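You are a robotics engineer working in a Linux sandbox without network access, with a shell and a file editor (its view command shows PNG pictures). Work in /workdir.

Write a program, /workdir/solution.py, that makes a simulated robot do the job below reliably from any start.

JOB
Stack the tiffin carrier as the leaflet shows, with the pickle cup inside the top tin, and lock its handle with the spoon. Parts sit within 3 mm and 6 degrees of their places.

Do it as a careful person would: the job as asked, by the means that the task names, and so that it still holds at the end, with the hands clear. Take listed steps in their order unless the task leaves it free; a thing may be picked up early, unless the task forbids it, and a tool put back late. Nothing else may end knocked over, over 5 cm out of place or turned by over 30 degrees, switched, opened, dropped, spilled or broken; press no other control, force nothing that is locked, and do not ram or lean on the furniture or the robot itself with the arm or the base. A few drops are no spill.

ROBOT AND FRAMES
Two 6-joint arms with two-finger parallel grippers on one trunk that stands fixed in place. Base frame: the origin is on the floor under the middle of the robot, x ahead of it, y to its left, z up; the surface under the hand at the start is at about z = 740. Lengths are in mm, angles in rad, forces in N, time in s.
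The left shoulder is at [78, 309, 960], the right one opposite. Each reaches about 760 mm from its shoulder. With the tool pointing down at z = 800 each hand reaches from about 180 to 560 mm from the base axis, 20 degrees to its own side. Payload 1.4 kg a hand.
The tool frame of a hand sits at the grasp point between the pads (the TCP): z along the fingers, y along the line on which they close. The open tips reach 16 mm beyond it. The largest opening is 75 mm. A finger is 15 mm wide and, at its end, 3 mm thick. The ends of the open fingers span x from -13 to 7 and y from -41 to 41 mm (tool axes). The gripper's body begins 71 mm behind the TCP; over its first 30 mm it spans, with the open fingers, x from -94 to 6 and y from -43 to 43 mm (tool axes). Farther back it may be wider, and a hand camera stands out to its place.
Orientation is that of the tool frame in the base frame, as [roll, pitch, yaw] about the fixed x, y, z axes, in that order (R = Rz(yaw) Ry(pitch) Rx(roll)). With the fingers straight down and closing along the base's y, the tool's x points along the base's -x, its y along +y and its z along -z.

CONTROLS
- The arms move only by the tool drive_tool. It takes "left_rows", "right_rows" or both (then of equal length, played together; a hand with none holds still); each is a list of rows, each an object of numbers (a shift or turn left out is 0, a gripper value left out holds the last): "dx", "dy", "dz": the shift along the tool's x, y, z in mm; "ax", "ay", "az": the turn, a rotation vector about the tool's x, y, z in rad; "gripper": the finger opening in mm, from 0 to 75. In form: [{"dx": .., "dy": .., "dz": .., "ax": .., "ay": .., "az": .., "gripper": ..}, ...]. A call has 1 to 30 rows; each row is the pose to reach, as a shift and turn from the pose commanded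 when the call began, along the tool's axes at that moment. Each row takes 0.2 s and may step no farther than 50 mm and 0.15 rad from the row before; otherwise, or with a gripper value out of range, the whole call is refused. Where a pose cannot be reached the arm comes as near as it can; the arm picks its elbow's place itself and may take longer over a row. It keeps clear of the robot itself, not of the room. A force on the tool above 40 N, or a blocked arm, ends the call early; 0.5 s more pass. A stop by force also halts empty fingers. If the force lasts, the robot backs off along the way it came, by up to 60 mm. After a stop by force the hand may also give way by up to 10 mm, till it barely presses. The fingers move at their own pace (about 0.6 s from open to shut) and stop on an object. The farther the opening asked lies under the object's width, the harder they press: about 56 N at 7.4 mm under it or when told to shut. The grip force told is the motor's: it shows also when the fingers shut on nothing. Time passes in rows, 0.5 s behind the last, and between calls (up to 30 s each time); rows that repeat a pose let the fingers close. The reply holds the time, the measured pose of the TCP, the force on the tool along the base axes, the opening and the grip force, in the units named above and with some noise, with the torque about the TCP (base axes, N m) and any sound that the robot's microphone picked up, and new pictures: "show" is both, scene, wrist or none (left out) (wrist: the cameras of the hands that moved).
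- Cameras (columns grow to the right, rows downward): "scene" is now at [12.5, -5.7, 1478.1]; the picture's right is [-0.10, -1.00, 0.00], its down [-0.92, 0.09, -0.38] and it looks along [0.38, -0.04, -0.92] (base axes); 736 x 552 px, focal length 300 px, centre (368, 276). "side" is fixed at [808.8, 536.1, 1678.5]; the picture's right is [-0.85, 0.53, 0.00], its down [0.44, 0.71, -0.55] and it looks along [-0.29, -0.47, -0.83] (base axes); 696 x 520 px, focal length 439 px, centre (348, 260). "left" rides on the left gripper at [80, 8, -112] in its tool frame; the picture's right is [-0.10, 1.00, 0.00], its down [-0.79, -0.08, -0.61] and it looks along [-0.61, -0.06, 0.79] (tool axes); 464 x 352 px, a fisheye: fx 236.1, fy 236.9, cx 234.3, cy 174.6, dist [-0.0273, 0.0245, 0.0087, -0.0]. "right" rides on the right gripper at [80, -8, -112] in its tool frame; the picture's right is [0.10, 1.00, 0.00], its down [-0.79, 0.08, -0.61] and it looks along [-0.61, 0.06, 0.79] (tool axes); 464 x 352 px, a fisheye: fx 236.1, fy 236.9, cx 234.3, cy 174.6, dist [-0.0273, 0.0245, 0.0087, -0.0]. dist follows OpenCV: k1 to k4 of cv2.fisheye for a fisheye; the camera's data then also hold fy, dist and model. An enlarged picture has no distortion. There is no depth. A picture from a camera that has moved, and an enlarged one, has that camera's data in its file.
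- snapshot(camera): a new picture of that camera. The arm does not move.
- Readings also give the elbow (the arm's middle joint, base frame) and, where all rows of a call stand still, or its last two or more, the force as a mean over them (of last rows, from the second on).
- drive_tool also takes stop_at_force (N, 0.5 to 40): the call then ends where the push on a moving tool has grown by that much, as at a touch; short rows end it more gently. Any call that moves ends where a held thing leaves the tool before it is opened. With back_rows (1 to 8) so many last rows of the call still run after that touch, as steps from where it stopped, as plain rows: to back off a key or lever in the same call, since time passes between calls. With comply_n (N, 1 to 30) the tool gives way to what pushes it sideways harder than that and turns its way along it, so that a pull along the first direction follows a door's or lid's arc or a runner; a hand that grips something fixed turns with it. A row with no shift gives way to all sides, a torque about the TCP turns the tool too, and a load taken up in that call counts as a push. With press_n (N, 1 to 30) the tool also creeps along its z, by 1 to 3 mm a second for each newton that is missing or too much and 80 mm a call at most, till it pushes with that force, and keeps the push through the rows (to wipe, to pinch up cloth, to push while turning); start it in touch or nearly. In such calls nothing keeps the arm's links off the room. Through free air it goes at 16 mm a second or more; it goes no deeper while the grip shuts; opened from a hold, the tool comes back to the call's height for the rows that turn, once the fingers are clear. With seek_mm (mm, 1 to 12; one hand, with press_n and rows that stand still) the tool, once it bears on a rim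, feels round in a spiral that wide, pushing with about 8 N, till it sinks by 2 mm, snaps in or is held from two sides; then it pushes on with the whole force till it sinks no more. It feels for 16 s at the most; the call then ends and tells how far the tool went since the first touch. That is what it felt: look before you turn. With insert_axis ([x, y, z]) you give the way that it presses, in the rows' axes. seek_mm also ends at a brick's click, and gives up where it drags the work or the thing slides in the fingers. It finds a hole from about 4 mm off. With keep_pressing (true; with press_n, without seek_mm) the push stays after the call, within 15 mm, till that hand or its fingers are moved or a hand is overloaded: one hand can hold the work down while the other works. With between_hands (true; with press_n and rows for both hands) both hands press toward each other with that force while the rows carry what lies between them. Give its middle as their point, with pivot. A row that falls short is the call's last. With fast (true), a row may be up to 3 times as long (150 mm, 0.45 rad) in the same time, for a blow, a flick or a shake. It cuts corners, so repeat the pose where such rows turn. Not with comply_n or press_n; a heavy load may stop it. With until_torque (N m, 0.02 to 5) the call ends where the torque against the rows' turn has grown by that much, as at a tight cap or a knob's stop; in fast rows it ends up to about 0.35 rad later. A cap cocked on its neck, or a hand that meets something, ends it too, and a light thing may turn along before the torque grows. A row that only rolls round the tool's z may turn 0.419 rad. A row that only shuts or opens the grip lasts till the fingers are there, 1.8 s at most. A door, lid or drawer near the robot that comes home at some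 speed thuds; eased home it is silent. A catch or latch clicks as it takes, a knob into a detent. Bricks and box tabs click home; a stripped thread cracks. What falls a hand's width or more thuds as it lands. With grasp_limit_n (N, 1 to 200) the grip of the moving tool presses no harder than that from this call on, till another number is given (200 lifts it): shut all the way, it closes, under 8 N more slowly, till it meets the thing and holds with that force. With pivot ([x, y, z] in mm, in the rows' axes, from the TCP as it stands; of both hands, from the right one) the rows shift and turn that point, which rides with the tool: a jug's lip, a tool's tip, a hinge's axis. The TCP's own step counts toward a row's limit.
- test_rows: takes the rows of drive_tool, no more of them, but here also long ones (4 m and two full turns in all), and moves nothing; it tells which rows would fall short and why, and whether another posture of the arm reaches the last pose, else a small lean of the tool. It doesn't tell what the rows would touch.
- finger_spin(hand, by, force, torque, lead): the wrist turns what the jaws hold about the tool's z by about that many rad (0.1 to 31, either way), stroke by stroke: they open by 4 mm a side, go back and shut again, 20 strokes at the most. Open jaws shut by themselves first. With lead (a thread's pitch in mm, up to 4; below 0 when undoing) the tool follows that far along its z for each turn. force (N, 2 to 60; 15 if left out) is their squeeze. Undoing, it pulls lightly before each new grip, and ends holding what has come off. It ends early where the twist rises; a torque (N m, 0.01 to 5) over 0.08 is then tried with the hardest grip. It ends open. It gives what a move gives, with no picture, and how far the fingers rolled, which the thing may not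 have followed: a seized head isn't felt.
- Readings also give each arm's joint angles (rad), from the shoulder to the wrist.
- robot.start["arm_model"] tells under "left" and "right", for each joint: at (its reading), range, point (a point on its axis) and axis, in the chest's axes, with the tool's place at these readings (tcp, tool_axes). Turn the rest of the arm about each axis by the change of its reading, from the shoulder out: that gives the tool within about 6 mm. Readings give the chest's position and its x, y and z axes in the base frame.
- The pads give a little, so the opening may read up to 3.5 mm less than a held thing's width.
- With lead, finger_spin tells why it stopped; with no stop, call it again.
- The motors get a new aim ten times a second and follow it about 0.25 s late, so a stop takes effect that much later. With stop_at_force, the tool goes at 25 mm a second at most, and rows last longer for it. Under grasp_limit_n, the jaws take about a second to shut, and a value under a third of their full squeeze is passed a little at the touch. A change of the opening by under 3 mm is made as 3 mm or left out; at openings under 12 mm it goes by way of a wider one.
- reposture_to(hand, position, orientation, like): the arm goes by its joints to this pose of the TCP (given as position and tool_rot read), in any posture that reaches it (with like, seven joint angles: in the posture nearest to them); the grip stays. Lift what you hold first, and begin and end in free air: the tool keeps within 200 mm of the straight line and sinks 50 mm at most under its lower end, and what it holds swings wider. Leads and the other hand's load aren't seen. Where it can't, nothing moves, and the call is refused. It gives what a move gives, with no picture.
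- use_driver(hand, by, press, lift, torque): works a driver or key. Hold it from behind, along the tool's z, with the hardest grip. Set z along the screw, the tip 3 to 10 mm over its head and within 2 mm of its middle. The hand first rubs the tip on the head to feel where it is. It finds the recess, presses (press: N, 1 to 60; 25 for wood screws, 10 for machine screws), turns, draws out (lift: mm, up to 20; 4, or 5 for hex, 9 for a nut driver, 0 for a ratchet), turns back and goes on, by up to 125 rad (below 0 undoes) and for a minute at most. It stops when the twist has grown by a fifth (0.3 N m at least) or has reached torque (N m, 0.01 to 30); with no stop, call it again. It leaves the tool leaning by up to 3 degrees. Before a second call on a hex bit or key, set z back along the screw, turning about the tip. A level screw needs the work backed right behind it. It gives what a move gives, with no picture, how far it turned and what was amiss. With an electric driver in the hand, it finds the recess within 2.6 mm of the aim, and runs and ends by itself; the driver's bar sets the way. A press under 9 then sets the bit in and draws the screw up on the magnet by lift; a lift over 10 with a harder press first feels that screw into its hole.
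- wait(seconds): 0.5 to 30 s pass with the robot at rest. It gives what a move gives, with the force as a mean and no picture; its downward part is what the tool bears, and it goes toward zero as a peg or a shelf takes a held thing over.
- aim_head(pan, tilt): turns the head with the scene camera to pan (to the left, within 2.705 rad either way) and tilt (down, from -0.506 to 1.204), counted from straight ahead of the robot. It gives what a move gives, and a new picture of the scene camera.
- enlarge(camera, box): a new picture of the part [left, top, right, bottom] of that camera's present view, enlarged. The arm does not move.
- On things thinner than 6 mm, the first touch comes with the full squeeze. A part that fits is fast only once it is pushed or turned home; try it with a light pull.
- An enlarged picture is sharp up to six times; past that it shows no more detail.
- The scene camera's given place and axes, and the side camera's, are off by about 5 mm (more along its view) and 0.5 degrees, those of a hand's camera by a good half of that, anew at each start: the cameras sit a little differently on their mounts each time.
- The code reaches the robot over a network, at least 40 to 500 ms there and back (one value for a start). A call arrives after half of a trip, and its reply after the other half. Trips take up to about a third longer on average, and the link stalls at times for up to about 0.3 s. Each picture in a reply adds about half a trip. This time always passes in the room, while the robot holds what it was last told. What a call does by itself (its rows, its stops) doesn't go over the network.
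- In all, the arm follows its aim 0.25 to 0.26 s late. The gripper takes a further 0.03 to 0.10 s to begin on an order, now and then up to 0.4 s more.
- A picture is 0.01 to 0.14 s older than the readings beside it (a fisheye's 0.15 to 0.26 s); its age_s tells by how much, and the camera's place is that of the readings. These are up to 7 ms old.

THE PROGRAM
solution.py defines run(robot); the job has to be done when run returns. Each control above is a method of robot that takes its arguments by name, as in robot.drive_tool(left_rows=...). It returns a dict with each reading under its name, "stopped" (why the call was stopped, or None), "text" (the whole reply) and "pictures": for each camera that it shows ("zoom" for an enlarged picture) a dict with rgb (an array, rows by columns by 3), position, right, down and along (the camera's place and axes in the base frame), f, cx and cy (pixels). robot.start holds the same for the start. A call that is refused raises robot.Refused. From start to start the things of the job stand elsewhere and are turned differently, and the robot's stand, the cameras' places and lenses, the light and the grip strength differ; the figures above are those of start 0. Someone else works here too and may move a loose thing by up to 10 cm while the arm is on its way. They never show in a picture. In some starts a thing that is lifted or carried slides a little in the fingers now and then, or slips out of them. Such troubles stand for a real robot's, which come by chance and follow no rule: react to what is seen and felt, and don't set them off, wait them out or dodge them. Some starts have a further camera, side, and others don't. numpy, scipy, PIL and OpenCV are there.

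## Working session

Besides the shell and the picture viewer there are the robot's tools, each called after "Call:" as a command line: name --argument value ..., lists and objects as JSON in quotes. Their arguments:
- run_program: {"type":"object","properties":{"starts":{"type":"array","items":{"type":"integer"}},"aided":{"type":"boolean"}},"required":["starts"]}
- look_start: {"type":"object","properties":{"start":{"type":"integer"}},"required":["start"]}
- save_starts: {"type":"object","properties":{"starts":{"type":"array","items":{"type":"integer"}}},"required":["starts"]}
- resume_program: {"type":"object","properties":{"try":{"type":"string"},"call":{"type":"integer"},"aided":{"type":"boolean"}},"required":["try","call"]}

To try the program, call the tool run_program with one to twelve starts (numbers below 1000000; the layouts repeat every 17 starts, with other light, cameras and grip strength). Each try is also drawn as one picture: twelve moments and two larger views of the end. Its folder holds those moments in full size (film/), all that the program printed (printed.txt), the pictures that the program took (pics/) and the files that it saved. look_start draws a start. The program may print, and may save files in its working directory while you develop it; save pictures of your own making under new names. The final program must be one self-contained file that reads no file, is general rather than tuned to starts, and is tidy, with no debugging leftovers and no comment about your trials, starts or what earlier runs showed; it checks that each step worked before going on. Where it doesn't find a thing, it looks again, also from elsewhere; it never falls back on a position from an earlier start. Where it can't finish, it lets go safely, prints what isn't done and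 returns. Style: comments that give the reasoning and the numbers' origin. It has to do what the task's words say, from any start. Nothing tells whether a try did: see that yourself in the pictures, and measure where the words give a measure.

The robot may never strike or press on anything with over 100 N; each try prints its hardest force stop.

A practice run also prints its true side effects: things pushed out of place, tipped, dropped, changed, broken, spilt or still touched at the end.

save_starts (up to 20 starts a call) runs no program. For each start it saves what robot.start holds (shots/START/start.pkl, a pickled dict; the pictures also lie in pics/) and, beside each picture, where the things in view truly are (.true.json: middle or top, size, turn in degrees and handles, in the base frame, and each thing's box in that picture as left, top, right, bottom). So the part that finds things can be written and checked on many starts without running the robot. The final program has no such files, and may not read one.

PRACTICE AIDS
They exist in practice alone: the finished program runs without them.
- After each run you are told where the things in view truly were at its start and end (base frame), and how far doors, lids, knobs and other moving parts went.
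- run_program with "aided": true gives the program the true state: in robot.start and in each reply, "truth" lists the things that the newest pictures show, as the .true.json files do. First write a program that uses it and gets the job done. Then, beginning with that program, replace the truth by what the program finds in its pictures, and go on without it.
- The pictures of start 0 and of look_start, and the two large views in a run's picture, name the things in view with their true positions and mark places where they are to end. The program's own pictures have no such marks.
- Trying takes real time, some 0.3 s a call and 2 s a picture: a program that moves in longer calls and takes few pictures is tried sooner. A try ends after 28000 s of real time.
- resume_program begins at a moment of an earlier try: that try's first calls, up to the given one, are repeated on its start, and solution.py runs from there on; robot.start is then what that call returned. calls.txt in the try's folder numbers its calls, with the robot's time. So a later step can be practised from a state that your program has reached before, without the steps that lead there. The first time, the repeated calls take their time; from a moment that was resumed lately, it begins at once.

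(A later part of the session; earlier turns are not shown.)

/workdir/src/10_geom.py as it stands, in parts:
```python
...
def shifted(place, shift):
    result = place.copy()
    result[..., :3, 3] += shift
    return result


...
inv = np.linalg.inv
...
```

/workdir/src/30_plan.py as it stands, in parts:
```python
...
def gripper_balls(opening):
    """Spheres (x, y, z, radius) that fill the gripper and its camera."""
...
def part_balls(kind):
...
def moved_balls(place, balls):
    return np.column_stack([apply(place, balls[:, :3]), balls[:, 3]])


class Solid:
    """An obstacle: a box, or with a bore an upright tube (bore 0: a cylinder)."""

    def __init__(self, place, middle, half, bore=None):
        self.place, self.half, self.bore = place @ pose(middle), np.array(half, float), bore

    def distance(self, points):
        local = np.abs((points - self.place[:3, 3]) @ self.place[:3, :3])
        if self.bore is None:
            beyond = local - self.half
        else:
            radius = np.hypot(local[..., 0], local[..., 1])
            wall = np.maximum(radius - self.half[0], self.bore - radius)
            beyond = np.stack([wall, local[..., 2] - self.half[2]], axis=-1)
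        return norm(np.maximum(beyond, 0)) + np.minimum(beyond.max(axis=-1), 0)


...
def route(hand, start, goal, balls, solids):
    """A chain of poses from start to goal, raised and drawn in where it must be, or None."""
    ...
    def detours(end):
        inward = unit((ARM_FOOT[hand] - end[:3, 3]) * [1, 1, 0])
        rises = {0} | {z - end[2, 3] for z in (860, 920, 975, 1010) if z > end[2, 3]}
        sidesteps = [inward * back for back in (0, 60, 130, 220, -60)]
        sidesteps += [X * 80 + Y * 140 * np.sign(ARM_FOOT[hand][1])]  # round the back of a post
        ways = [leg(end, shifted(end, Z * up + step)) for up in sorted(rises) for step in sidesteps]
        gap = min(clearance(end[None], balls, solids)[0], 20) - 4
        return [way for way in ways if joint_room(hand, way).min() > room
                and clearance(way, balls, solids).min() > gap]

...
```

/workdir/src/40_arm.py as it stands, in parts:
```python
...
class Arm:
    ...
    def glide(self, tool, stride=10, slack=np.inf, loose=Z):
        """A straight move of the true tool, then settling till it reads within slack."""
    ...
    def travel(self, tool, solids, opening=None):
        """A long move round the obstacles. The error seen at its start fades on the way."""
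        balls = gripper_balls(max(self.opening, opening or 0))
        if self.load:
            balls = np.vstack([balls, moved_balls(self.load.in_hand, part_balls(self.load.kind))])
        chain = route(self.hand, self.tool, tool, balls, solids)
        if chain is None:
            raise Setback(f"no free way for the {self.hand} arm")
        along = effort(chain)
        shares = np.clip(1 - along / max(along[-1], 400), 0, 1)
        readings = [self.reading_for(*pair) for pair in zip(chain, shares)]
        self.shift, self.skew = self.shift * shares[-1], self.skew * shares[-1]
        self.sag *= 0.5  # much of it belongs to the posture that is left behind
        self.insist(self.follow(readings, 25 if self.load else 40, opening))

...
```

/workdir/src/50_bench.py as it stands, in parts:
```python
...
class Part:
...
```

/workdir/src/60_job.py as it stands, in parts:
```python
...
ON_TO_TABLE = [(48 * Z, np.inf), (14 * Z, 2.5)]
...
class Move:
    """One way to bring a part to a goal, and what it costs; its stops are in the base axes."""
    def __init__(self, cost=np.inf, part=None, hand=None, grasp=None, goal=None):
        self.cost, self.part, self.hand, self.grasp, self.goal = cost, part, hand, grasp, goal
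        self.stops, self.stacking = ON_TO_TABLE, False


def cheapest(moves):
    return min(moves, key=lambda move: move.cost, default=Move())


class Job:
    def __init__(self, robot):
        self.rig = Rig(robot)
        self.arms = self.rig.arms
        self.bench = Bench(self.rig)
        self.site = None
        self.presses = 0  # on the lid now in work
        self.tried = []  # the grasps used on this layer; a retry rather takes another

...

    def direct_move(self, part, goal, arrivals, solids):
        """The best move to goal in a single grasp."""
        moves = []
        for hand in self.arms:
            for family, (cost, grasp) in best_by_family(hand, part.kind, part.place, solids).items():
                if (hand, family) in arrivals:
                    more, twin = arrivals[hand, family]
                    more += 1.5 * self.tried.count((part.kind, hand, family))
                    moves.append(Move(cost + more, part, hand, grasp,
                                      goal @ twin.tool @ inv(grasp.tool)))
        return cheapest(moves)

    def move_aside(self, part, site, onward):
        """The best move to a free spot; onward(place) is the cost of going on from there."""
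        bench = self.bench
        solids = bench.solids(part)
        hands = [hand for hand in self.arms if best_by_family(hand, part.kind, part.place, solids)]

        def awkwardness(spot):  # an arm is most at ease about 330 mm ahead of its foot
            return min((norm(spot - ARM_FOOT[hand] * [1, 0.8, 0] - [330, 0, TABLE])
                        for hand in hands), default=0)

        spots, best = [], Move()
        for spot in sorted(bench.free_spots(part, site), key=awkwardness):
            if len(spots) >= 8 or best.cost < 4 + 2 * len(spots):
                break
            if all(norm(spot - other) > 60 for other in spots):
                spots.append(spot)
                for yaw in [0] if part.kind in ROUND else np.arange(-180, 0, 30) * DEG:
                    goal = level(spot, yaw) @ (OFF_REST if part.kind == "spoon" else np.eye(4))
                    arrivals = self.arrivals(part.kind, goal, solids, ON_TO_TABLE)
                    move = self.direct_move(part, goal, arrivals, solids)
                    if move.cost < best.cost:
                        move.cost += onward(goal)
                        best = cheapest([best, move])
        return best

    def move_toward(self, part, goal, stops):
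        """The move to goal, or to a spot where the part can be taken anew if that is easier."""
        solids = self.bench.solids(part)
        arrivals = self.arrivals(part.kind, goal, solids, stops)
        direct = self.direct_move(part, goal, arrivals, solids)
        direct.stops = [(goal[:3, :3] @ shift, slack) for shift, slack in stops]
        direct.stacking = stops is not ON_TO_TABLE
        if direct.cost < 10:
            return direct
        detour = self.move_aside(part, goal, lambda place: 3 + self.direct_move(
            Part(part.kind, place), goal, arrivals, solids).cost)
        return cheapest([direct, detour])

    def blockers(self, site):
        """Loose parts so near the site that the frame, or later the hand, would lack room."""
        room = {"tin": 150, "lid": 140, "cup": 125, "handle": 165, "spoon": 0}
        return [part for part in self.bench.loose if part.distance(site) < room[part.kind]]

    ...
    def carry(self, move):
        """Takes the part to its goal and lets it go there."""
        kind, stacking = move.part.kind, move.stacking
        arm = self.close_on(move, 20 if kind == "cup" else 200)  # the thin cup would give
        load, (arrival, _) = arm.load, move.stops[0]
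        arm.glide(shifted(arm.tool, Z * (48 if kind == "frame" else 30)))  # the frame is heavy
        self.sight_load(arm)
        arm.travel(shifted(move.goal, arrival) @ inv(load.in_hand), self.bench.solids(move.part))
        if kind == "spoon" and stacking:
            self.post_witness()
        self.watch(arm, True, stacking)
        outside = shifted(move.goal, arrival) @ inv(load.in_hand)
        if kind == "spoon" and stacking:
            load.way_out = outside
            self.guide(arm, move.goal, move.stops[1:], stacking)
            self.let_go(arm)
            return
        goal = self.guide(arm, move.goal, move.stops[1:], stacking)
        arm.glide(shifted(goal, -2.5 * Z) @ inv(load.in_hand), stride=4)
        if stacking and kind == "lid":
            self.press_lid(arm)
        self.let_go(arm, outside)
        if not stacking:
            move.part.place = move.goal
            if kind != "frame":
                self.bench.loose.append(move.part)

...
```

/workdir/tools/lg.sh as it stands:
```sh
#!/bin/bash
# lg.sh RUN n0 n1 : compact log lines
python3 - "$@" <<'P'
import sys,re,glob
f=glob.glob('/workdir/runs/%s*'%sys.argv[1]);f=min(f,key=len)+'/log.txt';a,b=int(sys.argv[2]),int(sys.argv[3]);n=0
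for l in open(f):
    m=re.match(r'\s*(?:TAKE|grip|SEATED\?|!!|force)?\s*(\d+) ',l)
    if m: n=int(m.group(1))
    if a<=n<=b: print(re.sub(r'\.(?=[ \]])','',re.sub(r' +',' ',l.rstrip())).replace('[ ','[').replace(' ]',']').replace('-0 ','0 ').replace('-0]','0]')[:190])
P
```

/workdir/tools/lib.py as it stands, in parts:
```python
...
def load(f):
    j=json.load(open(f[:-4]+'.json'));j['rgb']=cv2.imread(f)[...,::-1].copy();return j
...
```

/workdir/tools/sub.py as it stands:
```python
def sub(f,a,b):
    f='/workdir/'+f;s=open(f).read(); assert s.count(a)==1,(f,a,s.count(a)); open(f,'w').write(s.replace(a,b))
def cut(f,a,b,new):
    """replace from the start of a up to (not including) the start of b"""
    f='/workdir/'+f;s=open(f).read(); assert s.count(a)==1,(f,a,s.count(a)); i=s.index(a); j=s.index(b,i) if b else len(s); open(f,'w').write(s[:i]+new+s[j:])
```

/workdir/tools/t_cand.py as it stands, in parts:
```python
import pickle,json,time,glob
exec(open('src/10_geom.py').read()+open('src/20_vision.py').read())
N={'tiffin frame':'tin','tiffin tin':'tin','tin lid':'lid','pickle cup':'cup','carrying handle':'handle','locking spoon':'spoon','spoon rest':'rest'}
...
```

```bash
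cd /workdir && cat > /tmp/ed.py <<'E'
exec(open('/workdir/tools/sub.py').read())
V='src/20_vision.py';B='src/50_bench.py';J='src/60_job.py';P='src/30_plan.py';A='src/40_arm.py'
sub(P,"(860, 920, 975, 1010)","(860, 915, 950, 980, 1010)")
sub(P,'''class Solid:''','''def laden_balls(opening, kind, in_hand):
    return np.vstack([gripper_balls(opening), moved_balls(in_hand, part_balls(kind))])


class Solid:''')
sub(A,'''        balls = gripper_balls(max(self.opening, opening or 0))
        if self.load:
            balls = np.vstack([balls, moved_balls(self.load.in_hand, part_balls(self.load.kind))])
''','''        widest, load = max(self.opening, opening or 0), self.load
        balls = laden_balls(widest, load.kind, load.in_hand) if load else gripper_balls(widest)
''')
sub(J,'''    def direct_move(self, part, goal, arrivals, solids):
        """The best move to goal in a single grasp."""''','''    def direct_moves(self, part, goal, arrivals, solids):
        """The moves to goal in a single grasp, best first."""''')
sub(J,'''                                      goal @ twin.tool @ inv(grasp.tool)))
        return cheapest(moves)
''','''                                      goal @ twin.tool @ inv(grasp.tool)))
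        return sorted(moves, key=lambda move: move.cost)
''')
sub(J,'''                    move = self.direct_move(part, goal, arrivals, solids)
                    if move.cost < best.cost:
                        move.cost += onward(goal)
                        best = cheapest([best, move])
''','''                    move = cheapest(self.direct_moves(part, goal, arrivals, solids))
                    if move.cost < best.cost:
                        move.cost += onward(goal)
                    if move.cost < best.cost and move.has_route(solids):
                        best = move
''')
cut(J,"        direct = self.direct_move(part","    def blockers",'''        direct = Move()
        for move in self.direct_moves(part, goal, arrivals, solids)[:12]:
            move.stops = [(goal[:3, :3] @ shift, slack) for shift, slack in stops]
            move.stacking = stops is not ON_TO_TABLE
            if move.has_route(solids):
                direct = move
                break
        if direct.cost < 10:
            return direct
        detour = self.move_aside(part, goal, lambda place: 3 + cheapest(self.direct_moves(
            Part(part.kind, place), goal, arrivals, solids)).cost)
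        return cheapest([direct, detour])

''')
sub(J,'''        self.stops, self.stacking = ON_TO_TABLE, False
''','''        self.stops, self.stacking = ON_TO_TABLE, False

    @property
    def lift(self):
        """How the part is first raised: off the stack by the way it came; the heavy frame sags."""
        if self.stacking and self.part.distance(self.goal) < 40:
            return self.stops[0][0] + Z * (self.goal[2, 3] - self.part.place[2, 3])
        return Z * (48 if self.part.kind == "frame" else 30)

    def has_route(self, solids):
        tool = self.grasp.tool
        return route(self.hand, shifted(self.part.place @ tool, self.lift),
                     shifted(self.goal @ tool, self.stops[0][0]),
                     laden_balls(self.grasp.width, self.part.kind, inv(tool)), solids) is not None
''')
sub(J,'''        arm.glide(shifted(arm.tool, Z * (48 if kind == "frame" else 30)))  # the frame is heavy
''','''        arm.glide(shifted(arm.tool, Z * move.lift[2]))
''')
sub(J,'''        """How the part is first raised: off the stack by the way it came; the heavy frame sags."""
        if self.stacking and self.part.distance(self.goal) < 40:
            return self.stops[0][0] + Z * (self.goal[2, 3] - self.part.place[2, 3])
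        return Z * (48 if self.part.kind == "frame" else 30)
''','''        """How far the part is first raised; one that sits badly goes back to its first stop."""
        if self.stacking and self.part.distance(self.goal) < 40:
            return Z * (self.stops[0][0][2] + self.goal[2, 3] - self.part.place[2, 3])
        return Z * (48 if self.part.kind == "frame" else 30)  # the heavy frame sags
''')
sub(J,"shifted(arm.tool, Z * move.lift[2])","shifted(arm.tool, move.lift)")
E
python3 /tmp/ed.py; python3 tools/t_plan.py 2 0 2>&1 | tail -5 | cut -c1-230; ./mk.sh; cp -r src bak/src_1605
```

```text
2 [340. -50.] lid>(354,278):L20/1 fra:L20/0 tin:R20/5 lid:R10/3 tin:L50/5 lid:L20/4 tin:L30/1 cup:L20/3 lid:L30/4 han:L20/5 spo(r0,-7):R20/1  10s
0 [410.   0.] han>(354,-418):R10/0 fra:R50/3 tin:L50/5 lid:L20/4 tin>(330,302):L20/8 tin:L50/5 lid:R20/4 tin:R50/9 cup:L20/3 lid:R30/3 han:R30/4 spo(r7,-7):R20/1  15s
```

Call:
run_program --starts '[0,2,4,6,8,9,13,15]' --aided true

```text
start 0: the program ran to its end; ended at 1841 s after 1094 calls; force stops 0; side effects: none; picture: runs/034_start0/film.png
truly, at the start (base frame, mm): tiffin frame middle [605.0, 5.0, 829.0], turned -32.0 degrees; tiffin tin middle [590.0, 187.0, 764.0], turned -99.0 degrees; tin lid middle [439.0, 205.0, 750.0], turned -80.0 degrees; tiffin tin middle [725.0, -180.0, 764.0], turned -38.0 degrees; tin lid middle [436.0, -238.0, 750.0], turned -95.0 degrees; tiffin tin middle [599.0, 427.0, 764.0], turned 172.0 degrees; tin lid middle [520.0, -423.0, 750.0], turned 80.0 degrees; pickle cup middle [429.0, 440.0, 752.0], turned -163.0 degrees; carrying handle middle [434.0, -26.0, 763.0], turned -111.0 degrees; locking spoon middle [313.0, 73.0, 761.0], turned -101.0 degrees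; spoon rest middle [315.0, 78.0, 752.0], turned -101.0 degrees
truly, at the end (base frame, mm): tiffin frame middle [427.0, 0.0, 829.0], turned -91.0 degrees; tiffin tin middle [427.0, 0.0, 815.0], turned 89.0 degrees; tin lid middle [428.0, -1.0, 785.0], turned -111.0 degrees; tiffin tin middle [426.0, -2.0, 862.0], turned 89.0 degrees; tin lid middle [427.0, -1.0, 832.0], turned -156.0 degrees; tiffin tin middle [428.0, -1.0, 769.0], turned 89.0 degrees; tin lid middle [427.0, -2.0, 878.0], turned 122.0 degrees; pickle cup middle [426.0, 1.0, 854.0], turned 84.0 degrees; carrying handle middle [427.0, -5.0, 922.0], turned -91.0 degrees; locking spoon middle [426.0, -78.0, 888.0], turned -90.0 degrees
82 Trying again: the frame isn't seen in the hand
179 Trying again: the right arm was stopped: stopped in row 7 (right hand): the held thing left the tool; the commanded pose is 
388 Trying again: the tin isn't seen in the hand
419 Trying again: the tin isn't seen in the hand
600 Trying again: the left arm was stopped: stopped in row 5 (left hand): the arm was blocked; the commanded pose is now the mea
623 Trying again: the right arm was stopped: stopped in row 5 (right hand): the arm was blocked; the commanded pose is now the m
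689 Trying again: the left arm was stopped: stopped in row 4 (left hand): the arm was blocked; the commanded pose is now the mea
710 Trying again: the right arm was stopped: stopped in row 5 (right hand): the arm was blocked; the commanded pose is now the m
774 Trying again: the right arm was stopped: stopped in row 5 (right hand): the arm was blocked; the commanded pose is now the m
913 Trying again: the spoon isn't in view and in reach
943 Trying again: the spoon isn't in view and in reach
973 Trying again: the spoon isn't in view and in reach
1003 Trying again: the spoon isn't in view and in reach
1033 Trying again: the spoon isn't in view and in reach
1064 Trying again: the spoon isn't in view and in reach
1094 Not done, as the spoon isn't in view and in reach. Still to go on: spoon.
han@26 fra@53 fra@97 tin@126 ok lid@165 lid@188 ok tin@229 tin@257 ok lid@295 ok tin@338 tin@368 tin@402 tin@434 ok cup@475 ok lid@523 NO lid@563 NO lid@584 NO lid@607 NO lid@630 NO lid@650 NO lid@672 NO lid@696 NO lid@717 NO lid@739 NO lid@760 ok han@782 ok spo@824 cpu 152

start 2: the program ran to its end; ended at 1470 s after 721 calls; force stops 0; side effects: none; picture: runs/034_start2/film.png
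truly, at the start (base frame, mm): tiffin frame middle [471.0, 187.0, 829.0], turned 94.0 degrees; tiffin tin middle [488.0, 340.0, 764.0], turned -166.0 degrees; tin lid middle [285.0, 404.0, 750.0], turned -176.0 degrees; tiffin tin middle [490.0, -44.0, 764.0], turned 91.0 degrees; tin lid middle [317.0, -123.0, 750.0], turned 77.0 degrees; tiffin tin middle [351.0, 601.0, 764.0], turned -117.0 degrees; tin lid middle [477.0, -307.0, 750.0], turned -63.0 degrees; pickle cup middle [479.0, 509.0, 752.0], turned -89.0 degrees; carrying handle middle [334.0, 115.0, 763.0], turned -89.0 degrees; locking spoon middle [261.0, 136.0, 761.0], turned -90.0 degrees; spoon rest middle [262.0, 141.0, 752.0], turned -90.0 degrees
truly, at the end (base frame, mm): tiffin frame middle [380.0, 6.0, 829.0], turned 89.0 degrees; tiffin tin middle [381.0, 5.0, 815.0], turned 88.0 degrees; tin lid middle [380.0, 5.0, 878.0], turned 22.0 degrees; tiffin tin middle [379.0, 6.0, 862.0], turned -92.0 degrees; tin lid middle [380.0, 5.0, 832.0], turned 105.0 degrees; tiffin tin middle [381.0, 7.0, 769.0], turned 89.0 degrees; tin lid middle [381.0, 7.0, 785.0], turned -56.0 degrees; pickle cup middle [380.0, 7.0, 854.0], turned 168.0 degrees; carrying handle middle [504.0, -140.0, 763.0], turned -59.0 degrees; locking spoon middle [261.0, 136.0, 761.0], turned -90.0 degrees; spoon rest middle [262.0, 141.0, 752.0], turned -90.0 degrees
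623 Trying again: the left arm was stopped: stopped in row 4 (left hand): the arm was blocked; the commanded pose is now the mea
721 Not done, as too many tries. Still to go on: lid, handle, spoon.
tin@26 han@59 fra@88 tin@126 ok lid@172 ok tin@205 ok lid@243 ok tin@279 ok cup@318 ok lid@360 NO lid@396 NO lid@416 NO lid@441 NO lid@464 NO lid@487 NO lid@504 NO lid@523 NO lid@540 NO lid@565 NO lid@587 NO lid@608 NO lid@630 NO lid@652 NO lid@677 NO lid@699 cpu 60

start 4: the program ran to its end; ended at 1324 s after 780 calls; force stops 2, the hardest at 48 N; side effects: none; picture: runs/034_start4/film.png
truly, at the start (base frame, mm): tiffin frame middle [403.0, -30.0, 829.0], turned -91.0 degrees; tiffin tin middle [526.0, 140.0, 764.0], turned -22.0 degrees; tin lid middle [299.0, 211.0, 750.0], turned 63.0 degrees; tiffin tin middle [464.0, -195.0, 764.0], turned 39.0 degrees; tin lid middle [240.0, -286.0, 750.0], turned -7.0 degrees; tiffin tin middle [422.0, 417.0, 764.0], turned -93.0 degrees; tin lid middle [437.0, -481.0, 750.0], turned 137.0 degrees; pickle cup middle [516.0, 279.0, 752.0], turned -77.0 degrees; carrying handle middle [274.0, -59.0, 763.0], turned -86.0 degrees; locking spoon middle [198.0, -99.0, 761.0], turned -88.0 degrees; spoon rest middle [198.0, -94.0, 752.0], turned -88.0 degrees
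truly, at the end (base frame, mm): tiffin frame middle [380.0, -10.0, 829.0], turned -89.0 degrees; tiffin tin middle [380.0, -9.0, 769.0], turned -89.0 degrees; tin lid middle [380.0, -9.0, 832.0], turned 142.0 degrees; tiffin tin middle [381.0, -10.0, 862.0], turned 90.0 degrees; tin lid middle [381.0, -10.0, 878.0], turned 125.0 degrees; tiffin tin middle [379.0, -9.0, 815.0], turned 91.0 degrees; tin lid middle [380.0, -10.0, 785.0], turned 159.0 degrees; pickle cup middle [381.0, -11.0, 854.0], turned -147.0 degrees; carrying handle middle [380.0, -14.0, 922.0], turned -89.0 degrees; locking spoon middle [381.0, -87.0, 888.0], turned -88.0 degrees
267 Trying again: the right arm was stopped: out of reach
289 Trying again: the left arm was stopped: out of reach
588 Trying again: the spoon isn't in view and in reach
620 Trying again: the spoon isn't in view and in reach
652 Trying again: the spoon isn't in view and in reach
684 Trying again: the spoon isn't in view and in reach
716 Trying again: the spoon isn't in view and in reach
748 Trying again: the spoon isn't in view and in reach
780 Not done, as the spoon isn't in view and in reach. Still to go on: spoon.
han@24 fra@50 tin@80 ok lid@121 ok tin@158 ok lid@198 NO lid@231 NO lid@253 NO lid@274 NO lid@296 ok tin@323 ok cup@364 ok lid@409 ok han@447 ok spo@494 cpu 103

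start 6: the program ran to its end; ended at 1498 s after 948 calls; force stops 0; side effects: none; picture: runs/034_start6/film.png
truly, at the start (base frame, mm): tiffin frame middle [423.0, -32.0, 829.0], turned 78.0 degrees; tiffin tin middle [474.0, 192.0, 764.0], turned -100.0 degrees; tin lid middle [333.0, 181.0, 750.0], turned -94.0 degrees; tiffin tin middle [544.0, -266.0, 764.0], turned 83.0 degrees; tin lid middle [401.0, -226.0, 750.0], turned -80.0 degrees; tiffin tin middle [432.0, 379.0, 764.0], turned -48.0 degrees; tin lid middle [348.0, -405.0, 750.0], turned -61.0 degrees; pickle cup middle [570.0, -124.0, 752.0], turned 121.0 degrees; carrying handle middle [295.0, -47.0, 763.0], turned -98.0 degrees; locking spoon middle [196.0, 1.0, 761.0], turned -105.0 degrees; spoon rest middle [198.0, 6.0, 752.0], turned -105.0 degrees
truly, at the end (base frame, mm): tiffin frame middle [372.0, 3.0, 829.0], turned 92.0 degrees; tiffin tin middle [373.0, 3.0, 815.0], turned -88.0 degrees; tin lid middle [372.0, 3.0, 878.0], turned -65.0 degrees; tiffin tin middle [372.0, 3.0, 862.0], turned 91.0 degrees; tin lid middle [373.0, 2.0, 785.0], turned -148.0 degrees; tiffin tin middle [373.0, 2.0, 769.0], turned -89.0 degrees; tin lid middle [374.0, 4.0, 832.0], turned -89.0 degrees; pickle cup middle [374.0, 1.0, 854.0], turned -160.0 degrees; carrying handle middle [372.0, 3.0, 911.0], turned 92.0 degrees; locking spoon middle [196.0, 1.0, 761.0], turned -105.0 degrees
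275 Trying again: the lid doesn't line up with its place
423 Trying again: the cup doesn't line up with its place
471 Trying again: the cup doesn't line up with its place
523 Trying again: the cup doesn't line up with its place
567 Trying again: the cup doesn't line up with its place
619 Trying again: the cup doesn't line up with its place
816 Trying again: the right arm was stopped: out of reach
834 Trying again: the right arm was stopped: out of reach
856 Trying again: the right arm was stopped: out of reach
879 Trying again: the right arm was stopped: out of reach
901 Trying again: the right arm was stopped: out of reach
923 Trying again: the right arm was stopped: out of reach
948 Not done, as the right arm was stopped: out of reach. Still to go on: spoon.
han@46 fra@85 tin@121 ok lid@166 ok tin@210 ok lid@251 lid@292 NO lid@329 ok tin@357 ok cup@398 cup@442 cup@490 cup@542 cup@586 cup@636 ok lid@684 NO lid@721 NO lid@743 ok han@768 ok spo@815 spo@833 spo@855 spo@878 spo@900 spo@922 spo@944 cpu 120

start 8: the program ran to its end; ended at 995 s after 660 calls; force stops 0; side effects: none; picture: runs/034_start8/film.png
truly, at the start (base frame, mm): tiffin frame middle [434.0, 162.0, 829.0], turned 177.0 degrees; tiffin tin middle [532.0, 370.0, 764.0], turned -74.0 degrees; tin lid middle [354.0, 348.0, 750.0], turned 49.0 degrees; tiffin tin middle [540.0, -25.0, 764.0], turned 90.0 degrees; tin lid middle [305.0, 3.0, 750.0], turned -83.0 degrees; tiffin tin middle [513.0, 593.0, 764.0], turned 115.0 degrees; tin lid middle [466.0, -208.0, 750.0], turned 125.0 degrees; pickle cup middle [342.0, 532.0, 752.0], turned -148.0 degrees; carrying handle middle [285.0, 165.0, 763.0], turned -116.0 degrees; locking spoon middle [181.0, 210.0, 761.0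], turned -90.0 degrees; spoon rest middle [181.0, 215.0, 752.0], turned -90.0 degrees
truly, at the end (base frame, mm): tiffin frame middle [353.0, -5.0, 829.0], turned -93.0 degrees; tiffin tin middle [354.0, -5.0, 769.0], turned 87.0 degrees; tin lid middle [353.0, -4.0, 832.0], turned -124.0 degrees; tiffin tin middle [354.0, -5.0, 862.0], turned 87.0 degrees; tin lid middle [354.0, -5.0, 878.0], turned 15.0 degrees; tiffin tin middle [354.0, -5.0, 815.0], turned -93.0 degrees; tin lid middle [353.0, -6.0, 785.0], turned 121.0 degrees; pickle cup middle [355.0, -5.0, 854.0], turned 111.0 degrees; carrying handle middle [354.0, -5.0, 911.0], turned -93.0 degrees; locking spoon middle [181.0, 210.0, 761.0], turned -90.0 degrees; spoon rest middle [181.0, 215.0, 752.0], turned -90.0 degrees
382 Trying again: the cup isn't where it was
388 Trying again: the cup isn't where it was
557 Trying again: the right arm was stopped: out of reach
574 Trying again: the right arm was stopped: out of reach
591 Trying again: the right arm was stopped: out of reach
607 Trying again: the right arm was stopped: out of reach
623 Trying again: the right arm was stopped: out of reach
640 Trying again: the right arm was stopped: out of reach
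660 Not done, as the right arm was stopped: out of reach. Still to go on: spoon.
lid@41 fra@68 tin@100 ok lid@155 ok tin@197 ok lid@251 ok tin@293 ok cup@338 NO cup@380 NO cup@386 NO cup@392 ok lid@444 ok han@494 ok spo@556 spo@573 spo@590 spo@606 spo@622 spo@639 spo@655 cpu 87

start 9: the program ran to its end; ended at 930 s after 482 calls; force stops 0; side effects: none; picture: runs/034_start9/film.png
truly, at the start (base frame, mm): tiffin frame middle [399.0, 119.0, 829.0], turned -96.0 degrees; tiffin tin middle [462.0, 293.0, 764.0], turned -53.0 degrees; tin lid middle [234.0, 314.0, 750.0], turned 11.0 degrees; tiffin tin middle [645.0, 57.0, 764.0], turned -18.0 degrees; tin lid middle [341.0, -62.0, 750.0], turned -128.0 degrees; tiffin tin middle [416.0, 520.0, 764.0], turned -148.0 degrees; tin lid middle [633.0, -159.0, 750.0], turned 180.0 degrees; pickle cup middle [253.0, 439.0, 752.0], turned 28.0 degrees; carrying handle middle [281.0, 127.0, 763.0], turned -90.0 degrees; locking spoon middle [209.0, 99.0, 761.0], turned -94.0 degrees; spoon rest middle [210.0, 104.0, 752.0], turned -94.0 degrees; leaflet middle [686.0, 453.0, 873.0], turned -93.0 degrees
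truly, at the end (base frame, mm): tiffin frame middle [384.0, -4.0, 829.0], turned -95.0 degrees; tiffin tin middle [385.0, -4.0, 815.0], turned -95.0 degrees; tin lid middle [385.0, -4.0, 832.0], turned -94.0 degrees; tiffin tin middle [385.0, -3.0, 862.0], turned -95.0 degrees; tin lid middle [384.0, -3.0, 785.0], turned 138.0 degrees; tiffin tin middle [384.0, -3.0, 769.0], turned 86.0 degrees; tin lid middle [385.0, -2.0, 878.0], turned -96.0 degrees; pickle cup middle [385.0, -2.0, 854.0], turned -7.0 degrees; carrying handle middle [385.0, -5.0, 911.0], turned -96.0 degrees; locking spoon middle [282.0, 59.0, 743.0], turned -94.0 degrees; spoon rest middle [209.0, 104.0, 752.0], turned -94.0 degrees
458 Trying again: the spoon isn't seen in the hand
460 Trying again: the right arm was stopped: out of reach
463 Trying again: the right arm was stopped: out of reach
466 Trying again: the right arm was stopped: out of reach
467 Trying again: the right arm was stopped: out of reach
470 Trying again: the right arm was stopped: out of reach
482 Not done, as the right arm was stopped: out of reach. Still to go on: spoon.
lid@23 fra@48 tin@77 ok lid@118 ok tin@162 ok lid@211 NO lid@249 NO lid@269 ok tin@293 ok cup@330 ok lid@365 ok han@403 ok spo@442 cpu 49

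start 13: the program ran to its end; ended at 1521 s after 928 calls; force stops 1, the hardest at 40 N; side effects: none; picture: runs/034_start13/film.png
truly, at the start (base frame, mm): tiffin frame middle [461.0, 11.0, 829.0], turned -72.0 degrees; tiffin tin middle [453.0, 188.0, 764.0], turned -91.0 degrees; tin lid middle [261.0, 190.0, 750.0], turned -110.0 degrees; tiffin tin middle [451.0, -160.0, 764.0], turned -169.0 degrees; tin lid middle [271.0, -287.0, 750.0], turned -78.0 degrees; tiffin tin middle [281.0, 419.0, 764.0], turned -106.0 degrees; tin lid middle [514.0, -344.0, 750.0], turned -65.0 degrees; pickle cup middle [411.0, 324.0, 752.0], turned -102.0 degrees; carrying handle middle [312.0, -90.0, 763.0], turned 107.0 degrees; locking spoon middle [188.0, 3.0, 761.0], turned -93.0 degrees; spoon rest middle [189.0, 8.0, 752.0], turned -93.0 degrees; leaflet middle [674.0, 296.0, 873.0], turned -97.0 degrees
truly, at the end (base frame, mm): tiffin frame middle [241.0, 62.0, 829.0], turned -133.0 degrees; tiffin tin middle [239.0, 62.0, 815.0], turned -133.0 degrees; tin lid middle [240.0, 62.0, 878.0], turned -95.0 degrees; tiffin tin middle [239.0, 62.0, 769.0], turned -133.0 degrees; tin lid middle [240.0, 61.0, 832.0], turned 40.0 degrees; tiffin tin middle [240.0, 63.0, 862.0], turned 47.0 degrees; tin lid middle [240.0, 62.0, 785.0], turned -108.0 degrees; pickle cup middle [242.0, 64.0, 854.0], turned -164.0 degrees; carrying handle middle [371.0, -425.0, 763.0], turned 89.0 degrees; locking spoon middle [173.0, 3.0, 761.0], turned -76.0 degrees
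310 Trying again: the left arm was stopped: out of reach
422 Trying again: the right arm was stopped: out of reach
575 Trying again: the left arm was stopped: out of reach
604 Trying again: the right arm was stopped: out of reach
875 Trying again: the left arm was stopped: out of reach
888 Trying again: the frame isn't in view
896 Trying again: the frame isn't in view
904 Trying again: the frame isn't in view
912 Trying again: the frame isn't in view
920 Trying again: the frame isn't in view
928 Not done, as the frame isn't in view. Still to go on: lid, handle, spoon.
han@40 fra@79 tin@112 ok lid@157 ok tin@198 ok lid@241 NO lid@279 NO lid@298 NO lid@324 NO lid@347 NO lid@382 NO lid@406 NO lid@436 NO lid@461 NO lid@486 NO lid@513 NO lid@537 NO lid@561 NO lid@589 NO lid@611 ok tin@641 ok cup@689 ok lid@732 NO lid@768 NO lid@788 NO lid@815 NO lid@837 NO lid@860 cpu 80

start 15: the program ran to its end; ended at 956 s after 618 calls; force stops 0; side effects: none; picture: runs/034_start15/film.png
truly, at the start (base frame, mm): tiffin frame middle [504.0, 44.0, 829.0], turned 86.0 degrees; tiffin tin middle [472.0, 220.0, 764.0], turned 95.0 degrees; tin lid middle [227.0, 248.0, 750.0], turned -89.0 degrees; tiffin tin middle [561.0, -105.0, 764.0], turned 2.0 degrees; tin lid middle [313.0, -162.0, 750.0], turned 0.0 degrees; tiffin tin middle [420.0, 388.0, 764.0], turned -32.0 degrees; tin lid middle [542.0, -285.0, 750.0], turned 19.0 degrees; pickle cup middle [292.0, 356.0, 752.0], turned -19.0 degrees; carrying handle middle [349.0, 114.0, 763.0], turned -94.0 degrees; locking spoon middle [203.0, 42.0, 761.0], turned -113.0 degrees; spoon rest middle [205.0, 47.0, 752.0], turned -113.0 degrees
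truly, at the end (base frame, mm): tiffin frame middle [366.0, -100.0, 829.0], turned 89.0 degrees; tiffin tin middle [367.0, -100.0, 862.0], turned 89.0 degrees; tin lid middle [366.0, -100.0, 878.0], turned -80.0 degrees; tiffin tin middle [366.0, -100.0, 769.0], turned 89.0 degrees; tin lid middle [366.0, -100.0, 785.0], turned -101.0 degrees; tiffin tin middle [366.0, -101.0, 815.0], turned -91.0 degrees; tin lid middle [366.0, -101.0, 832.0], turned 107.0 degrees; pickle cup middle [365.0, -127.0, 854.0], turned 171.0 degrees; carrying handle middle [366.0, -100.0, 911.0], turned 89.0 degrees; locking spoon middle [203.0, 42.0, 761.0], turned -113.0 degrees
409 Trying again: the lid doesn't line up with its place
544 Trying again: no free way for the right arm
548 Trying again: no free way for the right arm
562 Trying again: no free way for the right arm
576 Trying again: no free way for the right arm
590 Trying again: no free way for the right arm
604 Trying again: no free way for the right arm
618 Not done, as no free way for the right arm. Still to go on: spoon.
han@43 fra@73 tin@111 ok lid@163 ok tin@211 ok lid@252 ok tin@293 ok cup@336 ok lid@378 lid@437 ok han@482 ok spo@544 spo@548 spo@562 spo@576 spo@590 spo@604 spo@618 cpu 82
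```

```bash
cd /workdir
for s in 0 2 4 6 9 13; do echo == $s; tools/lg.sh 034_start$s 0 9999 | grep -B1 "SEATED? .* lid" | grep -v "^--" | paste - - | sed -E 's/examine lid//; s/ d\[.*F\[[^]]*\]//' | cut -c1-150; done
```

```text
== 0
 228  0.98/0.98 [413.6 -1.3 775.1] t0.2 y-90 T 408 -5 775 y-110 t0	SEATED? 228 1 lid [0.7 -0.3 -0.1] [0.1 0.1 0]
 337  0.98/0.98 [414.2 -1.4 821.2] t0.1 y-90 T 408 -5 822 y-154 t0	SEATED? 337 3 lid [1 -0.3 -0.4] [0 0 0]
 563  0.90/0.90 [412.2 -1 871.5] t1.5 y-90 T 409 -5 868 y123 t0	SEATED? 563 6 lid [-1 0.2 3.2] [-0.1 -1.6 0]
 584  0.90/0.90 [412.2 -0.4 871.4] t1.5 y-90 T 409 -4 868 y123 t0	SEATED? 584 6 lid [-1.1 0.5 3.2] [-0.2 -1.6 0]
 607  0.89/0.89 [415.9 -2.9 870.9] t1.5 y-91 T 412 -7 868 y122 t0	SEATED? 607 6 lid [-1.8 0.4 2.8] [-0.1 -1.7 0]
 630  0.90/0.90 [419.7 -0.1 871.4] t1.5 y-91 T 416 -4 868 y122 t0	SEATED? 630 6 lid [-3.1 0.4 3.3] [-0.2 -1.6 0]
 650  0.90/0.90 [419.5 -0.4 871.5] t1.5 y-91 T 416 -4 868 y122 t0	SEATED? 650 6 lid [-3 0.2 3.5] [-0.2 -1.6 0]
 672  0.91/0.91 [419.7 -0.6 871.2] t1.7 y-91 T 416 -5 868 y122 t0	SEATED? 672 6 lid [-2.8 -0.1 3.2] [-0.2 -1.8 0]
 696  0.90/0.90 [422.9 -3.7 870.8] t1.6 y-92 T 419 -8 868 y121 t0	SEATED? 696 6 lid [-2.8 -0.2 2.8] [-0.2 -1.7 0]
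 717  0.90/0.90 [426.4 0.4 871.1] t1.6 y-91 T 423 -4 868 y122 t0	SEATED? 717 6 lid [-3.1 0.7 3.1] [-0.2 -1.7 0]
 739  0.89/0.89 [426.4 0.7 871.1] t1.6 y-91 T 423 -3 868 y122 t0	SEATED? 739 6 lid [-3.1 1 3.2] [-0.2 -1.7 0]
 760  0.90/0.90 [426.2 0.6 871.1] t1.6 y-91 T 423 -3 868 y122 t0	SEATED? 760 6 lid [-3.1 1.1 3.2] [-0.2 -1.7 0]
 781  0.93/0.93 [432.7 2.1 868.9] t0.3 y-91 T 427 -2 868 y122 t0	SEATED? 781 6 lid [-1.1 -1.3 1] [0 0.1 0]
== 2
 204  0.95/0.95 [372.7 0.9 774.6] t0.2 y-93 T 377 12 775 y-57 t0	SEATED? 204 1 lid [1.5 0.4 -0.6] [0.1 0.1 0]
 278  0.99/0.99 [371.6 -0.6 821.5] t0.2 y-92 T 376 10 822 y105 t0	SEATED? 278 3 lid [0 0.1 0] [0 0 0]
 396  0.85/0.85 [369.3 -2.2 869.5] t1.7 y-92 T 375 8 868 y22 t0	SEATED? 396 6 lid [-2.1 -1.8 1.5] [-0.5 -1.7 0]
 416  0.87/0.87 [369.9 -1.4 869.5] t1.7 y-92 T 376 9 868 y22 t0	SEATED? 416 6 lid [-1.7 -0.9 1.6] [-0.6 -1.7 0]
 441  0.85/0.85 [369.7 -1.9 869.6] t1.7 y-92 T 376 9 868 y22 t0	SEATED? 441 6 lid [-1.9 -1.4 1.7] [-0.5 -1.7 0]
 464  0.86/0.86 [369.5 -2.5 870] t1.6 y-92 T 376 8 868 y23 t0	SEATED? 464 6 lid [-2.1 -1.8 2.1] [-0.6 -1.6 0]
 487  0.86/0.86 [369.6 -2.9 869.8] t1.7 y-92 T 376 8 868 y23 t0	SEATED? 487 6 lid [-1.8 -1.8 2] [-0.5 -1.7 0]
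 504  0.84/0.84 [370.3 -2.6 870] t1.6 y-92 T 377 8 868 y23 t0	SEATED? 504 6 lid [-1.3 -1.4 2.2] [-0.5 -1.6 0]
 523  0.85/0.85 [370.4 -2.9 869.7] t1.7 y-92 T 377 8 868 y23 t0	SEATED? 523 6 lid [-1.3 -1.6 1.9] [-0.5 -1.7 0]
 540  0.88/0.88 [371.2 -2.5 869.7] t1.7 y-92 T 377 8 868 y23 t0	SEATED? 540 6 lid [-0.7 -1.1 1.9] [-0.5 -1.7 0]
 565  0.87/0.87 [370.3 -2.6 869.8] t1.6 y-92 T 377 8 868 y23 t0	SEATED? 565 6 lid [-1.8 -1.1 2.1] [-0.6 -1.6 0]
 587  0.84/0.84 [370.5 -3.1 869.9] t1.6 y-92 T 377 7 868 y23 t0	SEATED? 587 6 lid [-1.7 -1.6 2.2] [-0.6 -1.6 0]
 608  0.84/0.84 [370.4 -3.6 869.9] t1.6 y-92 T 377 7 868 y23 t0	SEATED? 608 6 lid [-1.6 -1.7 2.2] [-0.6 -1.6 0]
 630  0.88/0.88 [374.3 -5.5 870] t1.7 y-92 T 381 5 868 y22 t0	SEATED? 630 6 lid [-1.2 -1 2.3] [-0.5 -1.7 0]
 652  0.88/0.88 [374 -5.4 870] t1.7 y-92 T 380 5 868 y22 t0	SEATED? 652 6 lid [-1.3 -0.8 2.3] [-0.4 -1.8 0]
 677  0.88/0.88 [373.4 -4.8 870.2] t1.7 y-92 T 380 6 868 y22 t0	SEATED? 677 6 lid [-1.8 -0.2 2.5] [-0.3 -1.8 0]
 699  0.88/0.88 [373.5 -5.2 870] t1.7 y-92 T 380 6 868 y22 t0	SEATED? 699 6 lid [-1.7 -0.4 2.4] [-0.4 -1.8 0]
== 4
 157  0.99/0.99 [381.5 -0.8 775.1] t0.2 y-89 T 381 -7 775 y159 t0	SEATED? 157 1 lid [1.2 -0.4 -0.2] [0.1 0 0]
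 231  0.89/0.89 [381 -0.7 824.6] t2.1 y-89 T 383 -7 822 y142 t0	SEATED? 231 3 lid [-1.2 -0.4 2.9] [-0.2 -2.2 0]
 253  0.87/0.87 [380.1 -2 824.5] t1.9 y-89 T 382 -8 822 y142 t0	SEATED? 253 3 lid [-2 -1.5 2.8] [-0.2 -2 0]
 274  0.88/0.88 [378.6 -1.4 824.5] t1.9 y-89 T 380 -8 822 y142 t0	SEATED? 274 3 lid [-2.9 -1.4 2.9] [-0.2 -2.1 0]
 296  0.89/0.89 [378.5 -1.7 824.8] t1.8 y-88 T 380 -8 822 y143 t0	SEATED? 296 3 lid [-3.2 1.4 3.1] [-0.1 -2 0]
 322  0.98/0.98 [380.5 -2.7 821.6] t0.1 y-89 T 380 -9 822 y142 t0	SEATED? 322 3 lid [-0.5 0.7 -0.1] [0 0 0]
 446  1.00/1.00 [381.4 -3.2 868.1] t0.1 y-89 T 381 -10 868 y125 t0	SEATED? 446 6 lid [0.8 0.3 -0.1] [-0.1 -0.1 0]
== 6
 205  1.00/1.00 [372.1 -0.2 774.9] t0.2 y-88 T 370 2 775 y-149 t0	SEATED? 205 1 lid [0.1 0.2 -0.3] [0.1 0.1 0]
 329  0.86/0.86 [371.9 1.5 824.1] t1.7 y-88 T 372 3 822 y-89 t0	SEATED? 329 3 lid [-0.7 0.6 2.4] [1 -1.4 0]
 352  0.98/0.98 [373.5 2.4 822.3] t0.2 y-88 T 372 4 822 y-89 t0	SEATED? 352 3 lid [0.6 0.7 0.5] [-0.1 0.1 0]
 721  0.88/0.88 [372.2 -0.1 870.8] t1.9 y-88 T 373 2 868 y-63 t0	SEATED? 721 6 lid [-0.4 -1 2.4] [-0.8 -1.8 0]
 743  0.87/0.87 [372.8 1 870.9] t1.8 y-88 T 373 3 868 y-63 t0	SEATED? 743 6 lid [-0.4 0.3 2.6] [-0.8 -1.7 0]
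 763  0.91/0.91 [372.4 0.6 869.3] t1.5 y-88 T 372 3 868 y-65 t0	SEATED? 763 6 lid [-1.3 -0.1 1] [-0.6 -1.4 0]
== 9
 161  1.00/1.00 [381.1 -9.5 775.3] t0.3 y-96 T 383 -4 775 y137 t0	SEATED? 161 1 lid [0.5 0.1 -0.2] [-0.1 0.1 0]
 249  0.87/0.87 [381.4 -8.4 825.3] t1.6 y-96 T 385 -3 822 y-94 t0	SEATED? 249 3 lid [-1 0.2 3.4] [0.2 -1.7 0]
 269  0.89/0.89 [381.6 -8.5 825.2] t1.6 y-96 T 386 -3 822 y-94 t0	SEATED? 269 3 lid [-0.9 0.2 3.3] [0.2 -1.7 0]
 292  0.98/0.98 [383.7 -10.1 821.6] t0.1 y-96 T 385 -4 822 y-94 t0	SEATED? 292 3 lid [1.2 -1.2 -0.3] [0 -0.1 0]
 402  0.98/0.98 [383.7 -7.9 868.9] t0.2 y-96 T 385 -2 868 y-96 t0	SEATED? 402 6 lid [0.8 0.9 0.5] [0 0.1 0]
== 13
 193  1.00/1.00 [374.4 -0.7 774.4] t0.2 y-93 T 372 -10 775 y-68 t0	SEATED? 193 1 lid [2 0.8 -0.8] [0 0 0]
 279  0.88/0.88 [372.8 -0.9 823.8] t1.7 y-93 T 373 -10 822 y79 t0	SEATED? 279 3 lid [-0.2 0 2.3] [0.5 -1.7 0]
 298  0.90/0.90 [373 -0.8 823.9] t1.8 y-93 T 373 -10 822 y79 t0	SEATED? 298 3 lid [-0.3 0.2 2.3] [0.6 -1.9 0]
 324  0.89/0.89 [336.3 26.6 823.3] t2.0 y-105 T 336 18 822 y67 t0	SEATED? 324 3 lid [-1.1 2.6 1.6] [0.6 -2.1 0]
 347  0.89/0.89 [336.7 26.2 823.1] t1.9 y-105 T 336 17 822 y67 t0	SEATED? 347 3 lid [-0.9 2.4 1.5] [0.5 -2 0]
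 382  0.89/0.89 [337 27.9 823.3] t2.0 y-105 T 337 19 822 y67 t0	SEATED? 382 3 lid [-1.1 2.5 1.7] [0.6 -2.1 0]
 406  0.89/0.89 [336.7 27.3 823.4] t2.0 y-105 T 337 18 822 y67 t0	SEATED? 406 3 lid [-1.5 1.8 1.9] [0.6 -2.1 0]
 436  0.90/0.90 [313.9 4 823.4] t1.7 y-97 T 313 -5 822 y75 t0	SEATED? 436 3 lid [-1.8 -0.1 1.6] [0.6 -1.8 0]
 461  0.90/0.90 [314.3 4.2 823.8] t2.5 y-97 T 314 -5 822 y76 t0	SEATED? 461 3 lid [-1.4 0.5 2.1] [0.1 -2.7 0]
 486  0.90/0.90 [314.3 3.7 823.4] t2.0 y-97 T 314 -5 822 y76 t0	SEATED? 486 3 lid [-1.4 -0.1 1.7] [0.2 -2.2 0]
 513  0.90/0.90 [314.5 3.7 823.2] t2.2 y-97 T 314 -5 822 y76 t0	SEATED? 513 3 lid [-1.4 0.2 1.5] [0.3 -2.3 0]
 537  0.91/0.91 [314.4 4.1 823.4] t2.0 y-97 T 314 -5 822 y76 t0	SEATED? 537 3 lid [-1.5 0.6 1.8] [0.2 -2.1 0]
 561  0.90/0.90 [314.6 3.5 823.4] t2.0 y-97 T 314 -5 822 y76 t0	SEATED? 561 3 lid [-1.4 0.2 1.8] [0.2 -2.1 0]
 589  0.88/0.88 [289.1 26.7 823.7] t2.2 y-108 T 289 18 822 y64 t0	SEATED? 589 3 lid [-1 1.4 1.9] [0 -2.4 0]
 611  0.88/0.88 [289 24.8 824] t2.1 y-108 T 289 16 822 y64 t0	SEATED? 611 3 lid [-1.1 -0.4 2.2] [0.1 -2.3 0]
 636  0.86/0.86 [290 24.8 822.5] t1.5 y-108 T 289 16 822 y64 t0	SEATED? 636 3 lid [-0.2 -0.4 0.8] [-1.4 -0.5 0]
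 768  0.85/0.85 [289.5 24.8 871.3] t2.0 y-109 T 290 16 868 y-69 t0	SEATED? 768 6 lid [-0.2 -1.1 3] [-0.9 -1.9 0]
 788  0.86/0.86 [290.1 24.7 871] t2.1 y-108 T 290 16 868 y-70 t0	SEATED? 788 6 lid [0.8 -1.4 2.7] [-0.8 -1.9 0]
 815  0.86/0.86 [290.4 24.4 871] t2.0 y-108 T 290 16 868 y-70 t0	SEATED? 815 6 lid [0.4 -1.3 2.6] [-0.9 -2 0]
 837  0.87/0.87 [290.8 24.9 870.9] t2.0 y-108 T 291 16 868 y-70 t0	SEATED? 837 6 lid [0.8 -0.8 2.5] [-0.9 -2 0]
 860  0.85/0.85 [290.2 24.1 870.9] t1.8 y-109 T 290 16 868 y-71 t0	SEATED? 860 6 lid [0 -1.6 2.5] [-1 -1.7 0]
```

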